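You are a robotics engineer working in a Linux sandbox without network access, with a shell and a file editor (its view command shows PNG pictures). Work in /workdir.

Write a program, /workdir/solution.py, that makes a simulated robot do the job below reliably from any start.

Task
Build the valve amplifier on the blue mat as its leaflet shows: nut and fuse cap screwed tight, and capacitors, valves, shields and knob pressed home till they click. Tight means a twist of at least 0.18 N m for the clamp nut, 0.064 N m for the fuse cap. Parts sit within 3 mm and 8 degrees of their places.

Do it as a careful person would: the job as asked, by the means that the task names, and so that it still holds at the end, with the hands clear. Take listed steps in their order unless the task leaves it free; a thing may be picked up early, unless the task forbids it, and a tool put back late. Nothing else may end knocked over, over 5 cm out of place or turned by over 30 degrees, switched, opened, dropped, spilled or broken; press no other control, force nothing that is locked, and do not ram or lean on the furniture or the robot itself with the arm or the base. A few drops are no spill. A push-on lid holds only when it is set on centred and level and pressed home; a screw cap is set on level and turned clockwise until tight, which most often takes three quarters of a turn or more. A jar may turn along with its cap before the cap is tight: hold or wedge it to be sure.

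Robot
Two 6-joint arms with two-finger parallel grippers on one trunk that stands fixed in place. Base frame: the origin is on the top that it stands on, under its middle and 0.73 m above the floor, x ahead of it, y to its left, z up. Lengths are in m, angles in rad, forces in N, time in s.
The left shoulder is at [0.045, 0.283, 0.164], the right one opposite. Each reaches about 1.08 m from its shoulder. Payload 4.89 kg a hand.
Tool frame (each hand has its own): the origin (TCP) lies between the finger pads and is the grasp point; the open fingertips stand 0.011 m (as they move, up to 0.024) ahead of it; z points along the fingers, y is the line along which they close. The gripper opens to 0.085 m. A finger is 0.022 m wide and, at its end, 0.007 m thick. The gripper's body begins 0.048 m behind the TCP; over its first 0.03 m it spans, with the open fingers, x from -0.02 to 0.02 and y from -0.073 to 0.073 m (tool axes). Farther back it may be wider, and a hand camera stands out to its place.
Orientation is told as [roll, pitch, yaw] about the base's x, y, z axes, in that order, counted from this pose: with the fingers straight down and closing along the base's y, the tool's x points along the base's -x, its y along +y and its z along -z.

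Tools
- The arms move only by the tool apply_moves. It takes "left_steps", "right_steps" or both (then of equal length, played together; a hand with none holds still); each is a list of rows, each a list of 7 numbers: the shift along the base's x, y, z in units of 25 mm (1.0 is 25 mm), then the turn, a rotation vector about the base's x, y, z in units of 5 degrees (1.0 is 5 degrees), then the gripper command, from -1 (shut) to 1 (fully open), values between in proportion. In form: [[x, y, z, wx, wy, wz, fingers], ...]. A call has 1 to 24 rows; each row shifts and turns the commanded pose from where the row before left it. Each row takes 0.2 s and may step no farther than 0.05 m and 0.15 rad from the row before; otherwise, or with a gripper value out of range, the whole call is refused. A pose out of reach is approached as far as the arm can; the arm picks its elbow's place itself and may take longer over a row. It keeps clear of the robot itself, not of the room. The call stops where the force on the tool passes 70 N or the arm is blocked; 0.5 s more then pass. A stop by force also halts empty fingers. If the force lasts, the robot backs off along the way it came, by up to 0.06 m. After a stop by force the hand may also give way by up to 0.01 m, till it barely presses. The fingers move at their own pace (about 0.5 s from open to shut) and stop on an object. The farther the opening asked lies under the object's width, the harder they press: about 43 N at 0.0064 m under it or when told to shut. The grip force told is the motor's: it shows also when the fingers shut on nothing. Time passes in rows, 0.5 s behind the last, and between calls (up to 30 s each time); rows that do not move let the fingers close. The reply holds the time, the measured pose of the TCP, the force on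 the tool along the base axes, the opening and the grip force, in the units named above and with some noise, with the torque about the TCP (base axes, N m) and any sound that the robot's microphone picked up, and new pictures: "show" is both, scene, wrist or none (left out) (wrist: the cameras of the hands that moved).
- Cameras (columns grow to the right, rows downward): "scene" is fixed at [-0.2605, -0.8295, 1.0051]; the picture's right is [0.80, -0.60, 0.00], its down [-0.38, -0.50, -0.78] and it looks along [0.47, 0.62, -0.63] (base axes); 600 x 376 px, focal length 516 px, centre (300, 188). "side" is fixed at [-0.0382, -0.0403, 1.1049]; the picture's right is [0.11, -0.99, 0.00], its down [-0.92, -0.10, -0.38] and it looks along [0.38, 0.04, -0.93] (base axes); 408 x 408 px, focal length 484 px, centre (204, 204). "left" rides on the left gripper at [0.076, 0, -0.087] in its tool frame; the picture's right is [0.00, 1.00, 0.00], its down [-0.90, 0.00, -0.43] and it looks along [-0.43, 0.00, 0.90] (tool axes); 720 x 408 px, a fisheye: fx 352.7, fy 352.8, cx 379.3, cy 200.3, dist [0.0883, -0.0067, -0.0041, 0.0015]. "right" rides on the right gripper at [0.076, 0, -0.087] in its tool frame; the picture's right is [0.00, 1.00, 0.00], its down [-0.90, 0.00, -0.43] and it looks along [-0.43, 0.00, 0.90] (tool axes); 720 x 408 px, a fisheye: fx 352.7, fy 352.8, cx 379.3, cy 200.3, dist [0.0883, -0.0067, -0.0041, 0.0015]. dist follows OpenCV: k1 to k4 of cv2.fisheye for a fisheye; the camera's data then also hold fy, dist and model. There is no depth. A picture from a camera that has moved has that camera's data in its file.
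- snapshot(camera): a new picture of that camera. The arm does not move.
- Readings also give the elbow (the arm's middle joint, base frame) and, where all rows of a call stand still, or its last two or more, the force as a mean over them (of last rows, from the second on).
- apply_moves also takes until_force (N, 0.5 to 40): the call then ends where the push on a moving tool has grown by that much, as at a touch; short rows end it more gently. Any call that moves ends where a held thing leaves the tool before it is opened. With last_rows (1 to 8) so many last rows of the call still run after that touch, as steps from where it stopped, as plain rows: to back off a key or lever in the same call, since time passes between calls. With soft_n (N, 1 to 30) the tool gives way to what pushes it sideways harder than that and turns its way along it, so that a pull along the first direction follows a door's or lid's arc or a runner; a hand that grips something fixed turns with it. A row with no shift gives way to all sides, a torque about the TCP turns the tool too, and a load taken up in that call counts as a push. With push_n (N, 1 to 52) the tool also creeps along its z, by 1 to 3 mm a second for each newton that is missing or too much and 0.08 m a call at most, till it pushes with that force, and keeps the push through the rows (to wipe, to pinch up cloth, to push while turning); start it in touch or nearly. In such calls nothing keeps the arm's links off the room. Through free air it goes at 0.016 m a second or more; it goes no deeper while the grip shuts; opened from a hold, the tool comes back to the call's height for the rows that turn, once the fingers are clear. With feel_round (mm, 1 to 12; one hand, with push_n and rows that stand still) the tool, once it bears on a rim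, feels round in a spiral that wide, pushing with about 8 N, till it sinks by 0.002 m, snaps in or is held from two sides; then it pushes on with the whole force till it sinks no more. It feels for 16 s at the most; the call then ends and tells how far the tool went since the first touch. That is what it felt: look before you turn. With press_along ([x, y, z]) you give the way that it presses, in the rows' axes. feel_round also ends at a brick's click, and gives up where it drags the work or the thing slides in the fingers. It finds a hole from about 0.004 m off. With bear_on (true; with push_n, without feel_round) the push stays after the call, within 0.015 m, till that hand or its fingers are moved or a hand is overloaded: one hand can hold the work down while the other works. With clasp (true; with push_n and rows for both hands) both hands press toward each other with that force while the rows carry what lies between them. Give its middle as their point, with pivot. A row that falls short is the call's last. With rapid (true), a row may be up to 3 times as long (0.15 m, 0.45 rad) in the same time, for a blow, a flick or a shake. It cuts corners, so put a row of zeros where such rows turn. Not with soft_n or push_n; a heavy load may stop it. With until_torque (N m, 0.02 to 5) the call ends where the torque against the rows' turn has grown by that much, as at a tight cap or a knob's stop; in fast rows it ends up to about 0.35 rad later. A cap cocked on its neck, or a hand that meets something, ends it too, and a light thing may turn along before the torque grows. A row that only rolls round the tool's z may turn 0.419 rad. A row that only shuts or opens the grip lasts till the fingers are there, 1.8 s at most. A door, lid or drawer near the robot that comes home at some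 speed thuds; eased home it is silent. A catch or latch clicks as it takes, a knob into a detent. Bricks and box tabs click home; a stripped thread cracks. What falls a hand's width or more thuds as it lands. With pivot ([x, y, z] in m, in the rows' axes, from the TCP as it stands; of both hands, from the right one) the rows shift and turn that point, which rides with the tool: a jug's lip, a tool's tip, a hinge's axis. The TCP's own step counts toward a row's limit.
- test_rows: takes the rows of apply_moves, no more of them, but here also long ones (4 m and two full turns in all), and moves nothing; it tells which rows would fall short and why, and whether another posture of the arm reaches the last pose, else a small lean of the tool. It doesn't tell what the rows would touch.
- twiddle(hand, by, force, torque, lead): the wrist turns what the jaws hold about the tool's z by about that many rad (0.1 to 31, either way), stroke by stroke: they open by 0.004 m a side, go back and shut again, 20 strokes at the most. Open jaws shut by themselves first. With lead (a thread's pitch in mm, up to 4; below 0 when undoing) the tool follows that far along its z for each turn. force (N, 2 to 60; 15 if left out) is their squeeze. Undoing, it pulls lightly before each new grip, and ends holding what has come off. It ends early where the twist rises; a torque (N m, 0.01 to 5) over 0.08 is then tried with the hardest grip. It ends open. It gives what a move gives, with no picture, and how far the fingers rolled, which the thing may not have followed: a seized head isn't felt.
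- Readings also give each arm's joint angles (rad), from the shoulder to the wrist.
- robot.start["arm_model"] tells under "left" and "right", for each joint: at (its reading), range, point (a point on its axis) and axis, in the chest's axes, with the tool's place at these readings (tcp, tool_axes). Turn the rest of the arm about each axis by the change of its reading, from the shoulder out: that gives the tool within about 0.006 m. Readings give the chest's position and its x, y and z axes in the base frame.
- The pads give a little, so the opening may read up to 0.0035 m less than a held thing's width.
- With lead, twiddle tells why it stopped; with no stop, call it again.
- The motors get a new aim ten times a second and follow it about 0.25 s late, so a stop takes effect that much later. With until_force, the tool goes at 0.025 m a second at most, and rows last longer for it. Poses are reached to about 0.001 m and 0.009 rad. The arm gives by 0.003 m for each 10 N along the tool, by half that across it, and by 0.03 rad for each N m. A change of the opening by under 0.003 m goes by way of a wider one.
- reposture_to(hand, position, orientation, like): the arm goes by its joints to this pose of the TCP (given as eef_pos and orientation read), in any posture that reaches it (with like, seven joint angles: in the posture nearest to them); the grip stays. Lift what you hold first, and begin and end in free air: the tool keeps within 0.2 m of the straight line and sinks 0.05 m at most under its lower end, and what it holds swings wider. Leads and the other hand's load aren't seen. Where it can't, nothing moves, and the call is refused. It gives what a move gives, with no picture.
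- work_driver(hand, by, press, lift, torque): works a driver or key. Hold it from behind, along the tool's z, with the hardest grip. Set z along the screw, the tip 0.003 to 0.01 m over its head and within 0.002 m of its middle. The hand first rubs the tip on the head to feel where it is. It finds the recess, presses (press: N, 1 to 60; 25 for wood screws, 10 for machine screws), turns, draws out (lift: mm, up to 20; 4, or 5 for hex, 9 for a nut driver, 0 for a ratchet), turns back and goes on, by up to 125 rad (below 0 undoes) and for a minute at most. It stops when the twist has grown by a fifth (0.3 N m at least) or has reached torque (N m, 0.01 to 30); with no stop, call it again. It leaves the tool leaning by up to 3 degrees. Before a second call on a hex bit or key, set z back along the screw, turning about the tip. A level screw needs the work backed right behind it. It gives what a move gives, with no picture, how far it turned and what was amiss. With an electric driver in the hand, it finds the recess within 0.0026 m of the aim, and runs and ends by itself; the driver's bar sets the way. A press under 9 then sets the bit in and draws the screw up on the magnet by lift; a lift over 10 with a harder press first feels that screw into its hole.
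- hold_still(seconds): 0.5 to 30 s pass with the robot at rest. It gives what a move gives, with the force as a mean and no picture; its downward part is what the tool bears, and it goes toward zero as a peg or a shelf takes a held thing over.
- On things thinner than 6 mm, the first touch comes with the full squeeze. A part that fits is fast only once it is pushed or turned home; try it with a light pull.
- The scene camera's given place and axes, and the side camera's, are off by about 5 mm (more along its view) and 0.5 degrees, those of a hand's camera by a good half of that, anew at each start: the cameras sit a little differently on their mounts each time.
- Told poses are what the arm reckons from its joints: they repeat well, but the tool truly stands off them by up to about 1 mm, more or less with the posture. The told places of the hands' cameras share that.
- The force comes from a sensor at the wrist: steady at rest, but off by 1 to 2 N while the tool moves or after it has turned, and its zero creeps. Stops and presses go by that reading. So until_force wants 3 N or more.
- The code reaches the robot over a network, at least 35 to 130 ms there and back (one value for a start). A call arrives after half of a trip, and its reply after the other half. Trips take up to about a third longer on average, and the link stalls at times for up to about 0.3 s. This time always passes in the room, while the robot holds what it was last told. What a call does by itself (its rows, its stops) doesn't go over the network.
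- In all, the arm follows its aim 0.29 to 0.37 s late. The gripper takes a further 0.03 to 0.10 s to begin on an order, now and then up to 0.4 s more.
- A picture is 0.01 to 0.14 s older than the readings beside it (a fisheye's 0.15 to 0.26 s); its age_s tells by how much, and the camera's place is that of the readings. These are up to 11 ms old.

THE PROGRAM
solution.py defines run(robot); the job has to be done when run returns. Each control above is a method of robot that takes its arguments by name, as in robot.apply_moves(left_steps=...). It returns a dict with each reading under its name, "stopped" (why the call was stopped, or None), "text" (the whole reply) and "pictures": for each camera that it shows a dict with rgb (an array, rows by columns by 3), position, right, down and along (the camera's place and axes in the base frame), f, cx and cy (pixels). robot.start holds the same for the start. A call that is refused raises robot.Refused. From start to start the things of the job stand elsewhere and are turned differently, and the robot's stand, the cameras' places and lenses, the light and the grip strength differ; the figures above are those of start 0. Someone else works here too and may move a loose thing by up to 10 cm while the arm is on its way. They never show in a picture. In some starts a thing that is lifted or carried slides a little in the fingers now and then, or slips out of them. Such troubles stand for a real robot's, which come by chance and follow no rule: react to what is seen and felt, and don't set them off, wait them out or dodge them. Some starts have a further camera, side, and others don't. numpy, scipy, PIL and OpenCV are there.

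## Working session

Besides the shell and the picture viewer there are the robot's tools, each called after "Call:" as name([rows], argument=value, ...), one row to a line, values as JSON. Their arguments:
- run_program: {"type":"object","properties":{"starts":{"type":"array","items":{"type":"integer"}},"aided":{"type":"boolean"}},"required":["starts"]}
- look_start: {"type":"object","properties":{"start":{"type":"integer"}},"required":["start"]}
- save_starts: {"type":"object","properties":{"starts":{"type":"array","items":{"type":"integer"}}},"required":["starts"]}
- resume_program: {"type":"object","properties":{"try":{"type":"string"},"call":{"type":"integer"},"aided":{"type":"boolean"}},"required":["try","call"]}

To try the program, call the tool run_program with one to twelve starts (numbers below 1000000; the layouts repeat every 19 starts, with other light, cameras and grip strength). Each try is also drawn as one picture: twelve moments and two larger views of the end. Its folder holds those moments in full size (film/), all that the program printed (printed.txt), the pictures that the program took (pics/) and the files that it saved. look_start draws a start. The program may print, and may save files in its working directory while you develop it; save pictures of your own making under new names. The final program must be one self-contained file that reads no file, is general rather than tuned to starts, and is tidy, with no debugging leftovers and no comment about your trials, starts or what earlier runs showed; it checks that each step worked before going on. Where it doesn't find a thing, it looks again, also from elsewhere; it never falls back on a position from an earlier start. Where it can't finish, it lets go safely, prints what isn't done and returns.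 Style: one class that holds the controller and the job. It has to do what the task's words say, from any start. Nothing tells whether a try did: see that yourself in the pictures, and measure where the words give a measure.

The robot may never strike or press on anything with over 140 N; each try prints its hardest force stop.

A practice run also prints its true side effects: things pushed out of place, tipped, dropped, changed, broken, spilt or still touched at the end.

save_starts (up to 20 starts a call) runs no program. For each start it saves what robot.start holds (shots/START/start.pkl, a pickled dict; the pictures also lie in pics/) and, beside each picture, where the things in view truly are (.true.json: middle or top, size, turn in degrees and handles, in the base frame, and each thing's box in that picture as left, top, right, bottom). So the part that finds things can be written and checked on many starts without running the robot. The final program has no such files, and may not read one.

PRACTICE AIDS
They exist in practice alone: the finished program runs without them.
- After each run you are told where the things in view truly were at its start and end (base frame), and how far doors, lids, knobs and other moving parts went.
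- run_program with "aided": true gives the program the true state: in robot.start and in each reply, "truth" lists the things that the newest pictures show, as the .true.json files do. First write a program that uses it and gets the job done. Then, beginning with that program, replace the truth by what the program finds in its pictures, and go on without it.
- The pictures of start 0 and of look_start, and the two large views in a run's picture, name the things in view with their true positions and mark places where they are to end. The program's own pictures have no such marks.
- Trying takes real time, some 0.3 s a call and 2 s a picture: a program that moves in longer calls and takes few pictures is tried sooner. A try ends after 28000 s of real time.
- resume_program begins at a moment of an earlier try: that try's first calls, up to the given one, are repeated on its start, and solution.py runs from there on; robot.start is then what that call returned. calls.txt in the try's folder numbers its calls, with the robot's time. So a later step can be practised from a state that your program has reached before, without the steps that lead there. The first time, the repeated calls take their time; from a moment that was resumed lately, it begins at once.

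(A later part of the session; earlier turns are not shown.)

View /workdir/pics/a.png

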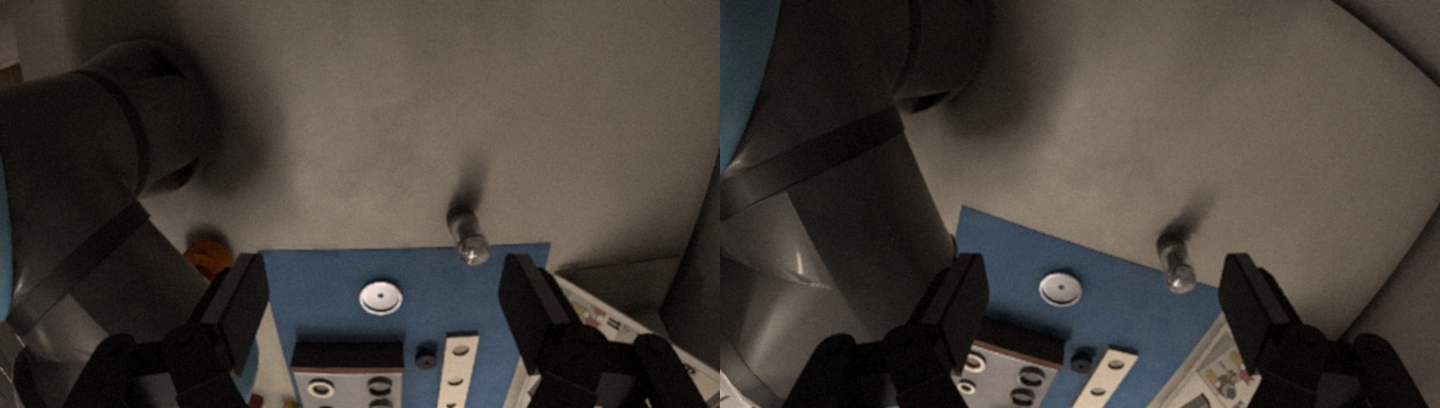

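```bash
cd /workdir && md5sum solution.py dev/final_043.py && python3 -c "import ast;t=ast.parse(open('solution.py').read());print([(type(n).__name__,n.name) for n in t.body if isinstance(n,(ast.ClassDef,ast.FunctionDef))])"
```

```text
50c6410b7615c3716c884cdb33befa74  solution.py
50c6410b7615c3716c884cdb33befa74  dev/final_043.py
[('FunctionDef', 'unit'), ('FunctionDef', 'wrap'), ('FunctionDef', 'heading'), ('FunctionDef', 'yawed'), ('FunctionDef', 'tool_axes'), ('FunctionDef', 'pose_of'), ('FunctionDef', 'pose_with'), ('FunctionDef', 'is_endwise'), ('FunctionDef', 'width_of'), ('FunctionDef', 'cross_axis'), ('FunctionDef', 'pose_holding'), ('FunctionDef', 'shifted'), ('FunctionDef', 'turned'), ('FunctionDef', 'rolled'), ('FunctionDef', 'between'), ('FunctionDef', 'fingertip'), ('FunctionDef', 'hand_spheres'), ('FunctionDef', 'all_round'), ('FunctionDef', 'part_spheres'), ('FunctionDef', 'placed'), ('FunctionDef', 'lowest'), ('FunctionDef', 'box_gap'), ('FunctionDef', 'cylinder_gap'), ('FunctionDef', 'capsule_gap'), ('FunctionDef', 'mast_gap'), ('FunctionDef', 'slab'), ('FunctionDef', 'lens_radius'), ('FunctionDef', 'project'), ('FunctionDef', 'rays'), ('FunctionDef', 'packed'), ('FunctionDef', 'sample'), ('FunctionDef', 'level_grid'), ('FunctionDef', 'round_kind'), ('FunctionDef', 'facing'), ('FunctionDef', 'slant_row'), ('FunctionDef', 'round_outline'), ('FunctionDef', 'rectangle_outline'), ('FunctionDef', 'circle_outline'), ('FunctionDef', 'mounted'), ('FunctionDef', 'uncovered'), ('FunctionDef', 'outline'), ('FunctionDef', 'moved'), ('FunctionDef', 'box_range'), ('FunctionDef', 'cylinder_range'), ('FunctionDef', 'develop'), ('FunctionDef', 'likeness'), ('FunctionDef', 'in_sight'), ('FunctionDef', 'paint_map'), ('FunctionDef', 'busyness'), ('FunctionDef', 'traced'),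 ('FunctionDef', 'edge_support'), ('FunctionDef', 'edge_offsets'), ('FunctionDef', 'camera_slopes'), ('FunctionDef', 'outline_score'), ('FunctionDef', 'surplus'), ('FunctionDef', 'is_gone'), ('FunctionDef', 'end_evidence'), ('FunctionDef', 'upended'), ('FunctionDef', 'resemblance'), ('FunctionDef', 'score_of'), ('FunctionDef', 'leaning'), ('FunctionDef', 'resting_foot'), ('FunctionDef', 'middle_of'), ('FunctionDef', 'cylinder_of'), ('FunctionDef', 'part_gap'), ('FunctionDef', 'body_points'), ('FunctionDef', 'share_within'), ('FunctionDef', 'overlap'), ('FunctionDef', 'level_distance'), ('FunctionDef', 'carried'), ('FunctionDef', 'gripped'), ('FunctionDef', 'side_hold'), ('FunctionDef', 'detour_holds'), ('ClassDef', 'AmplifierBuilder'), ('FunctionDef', 'run')]
```

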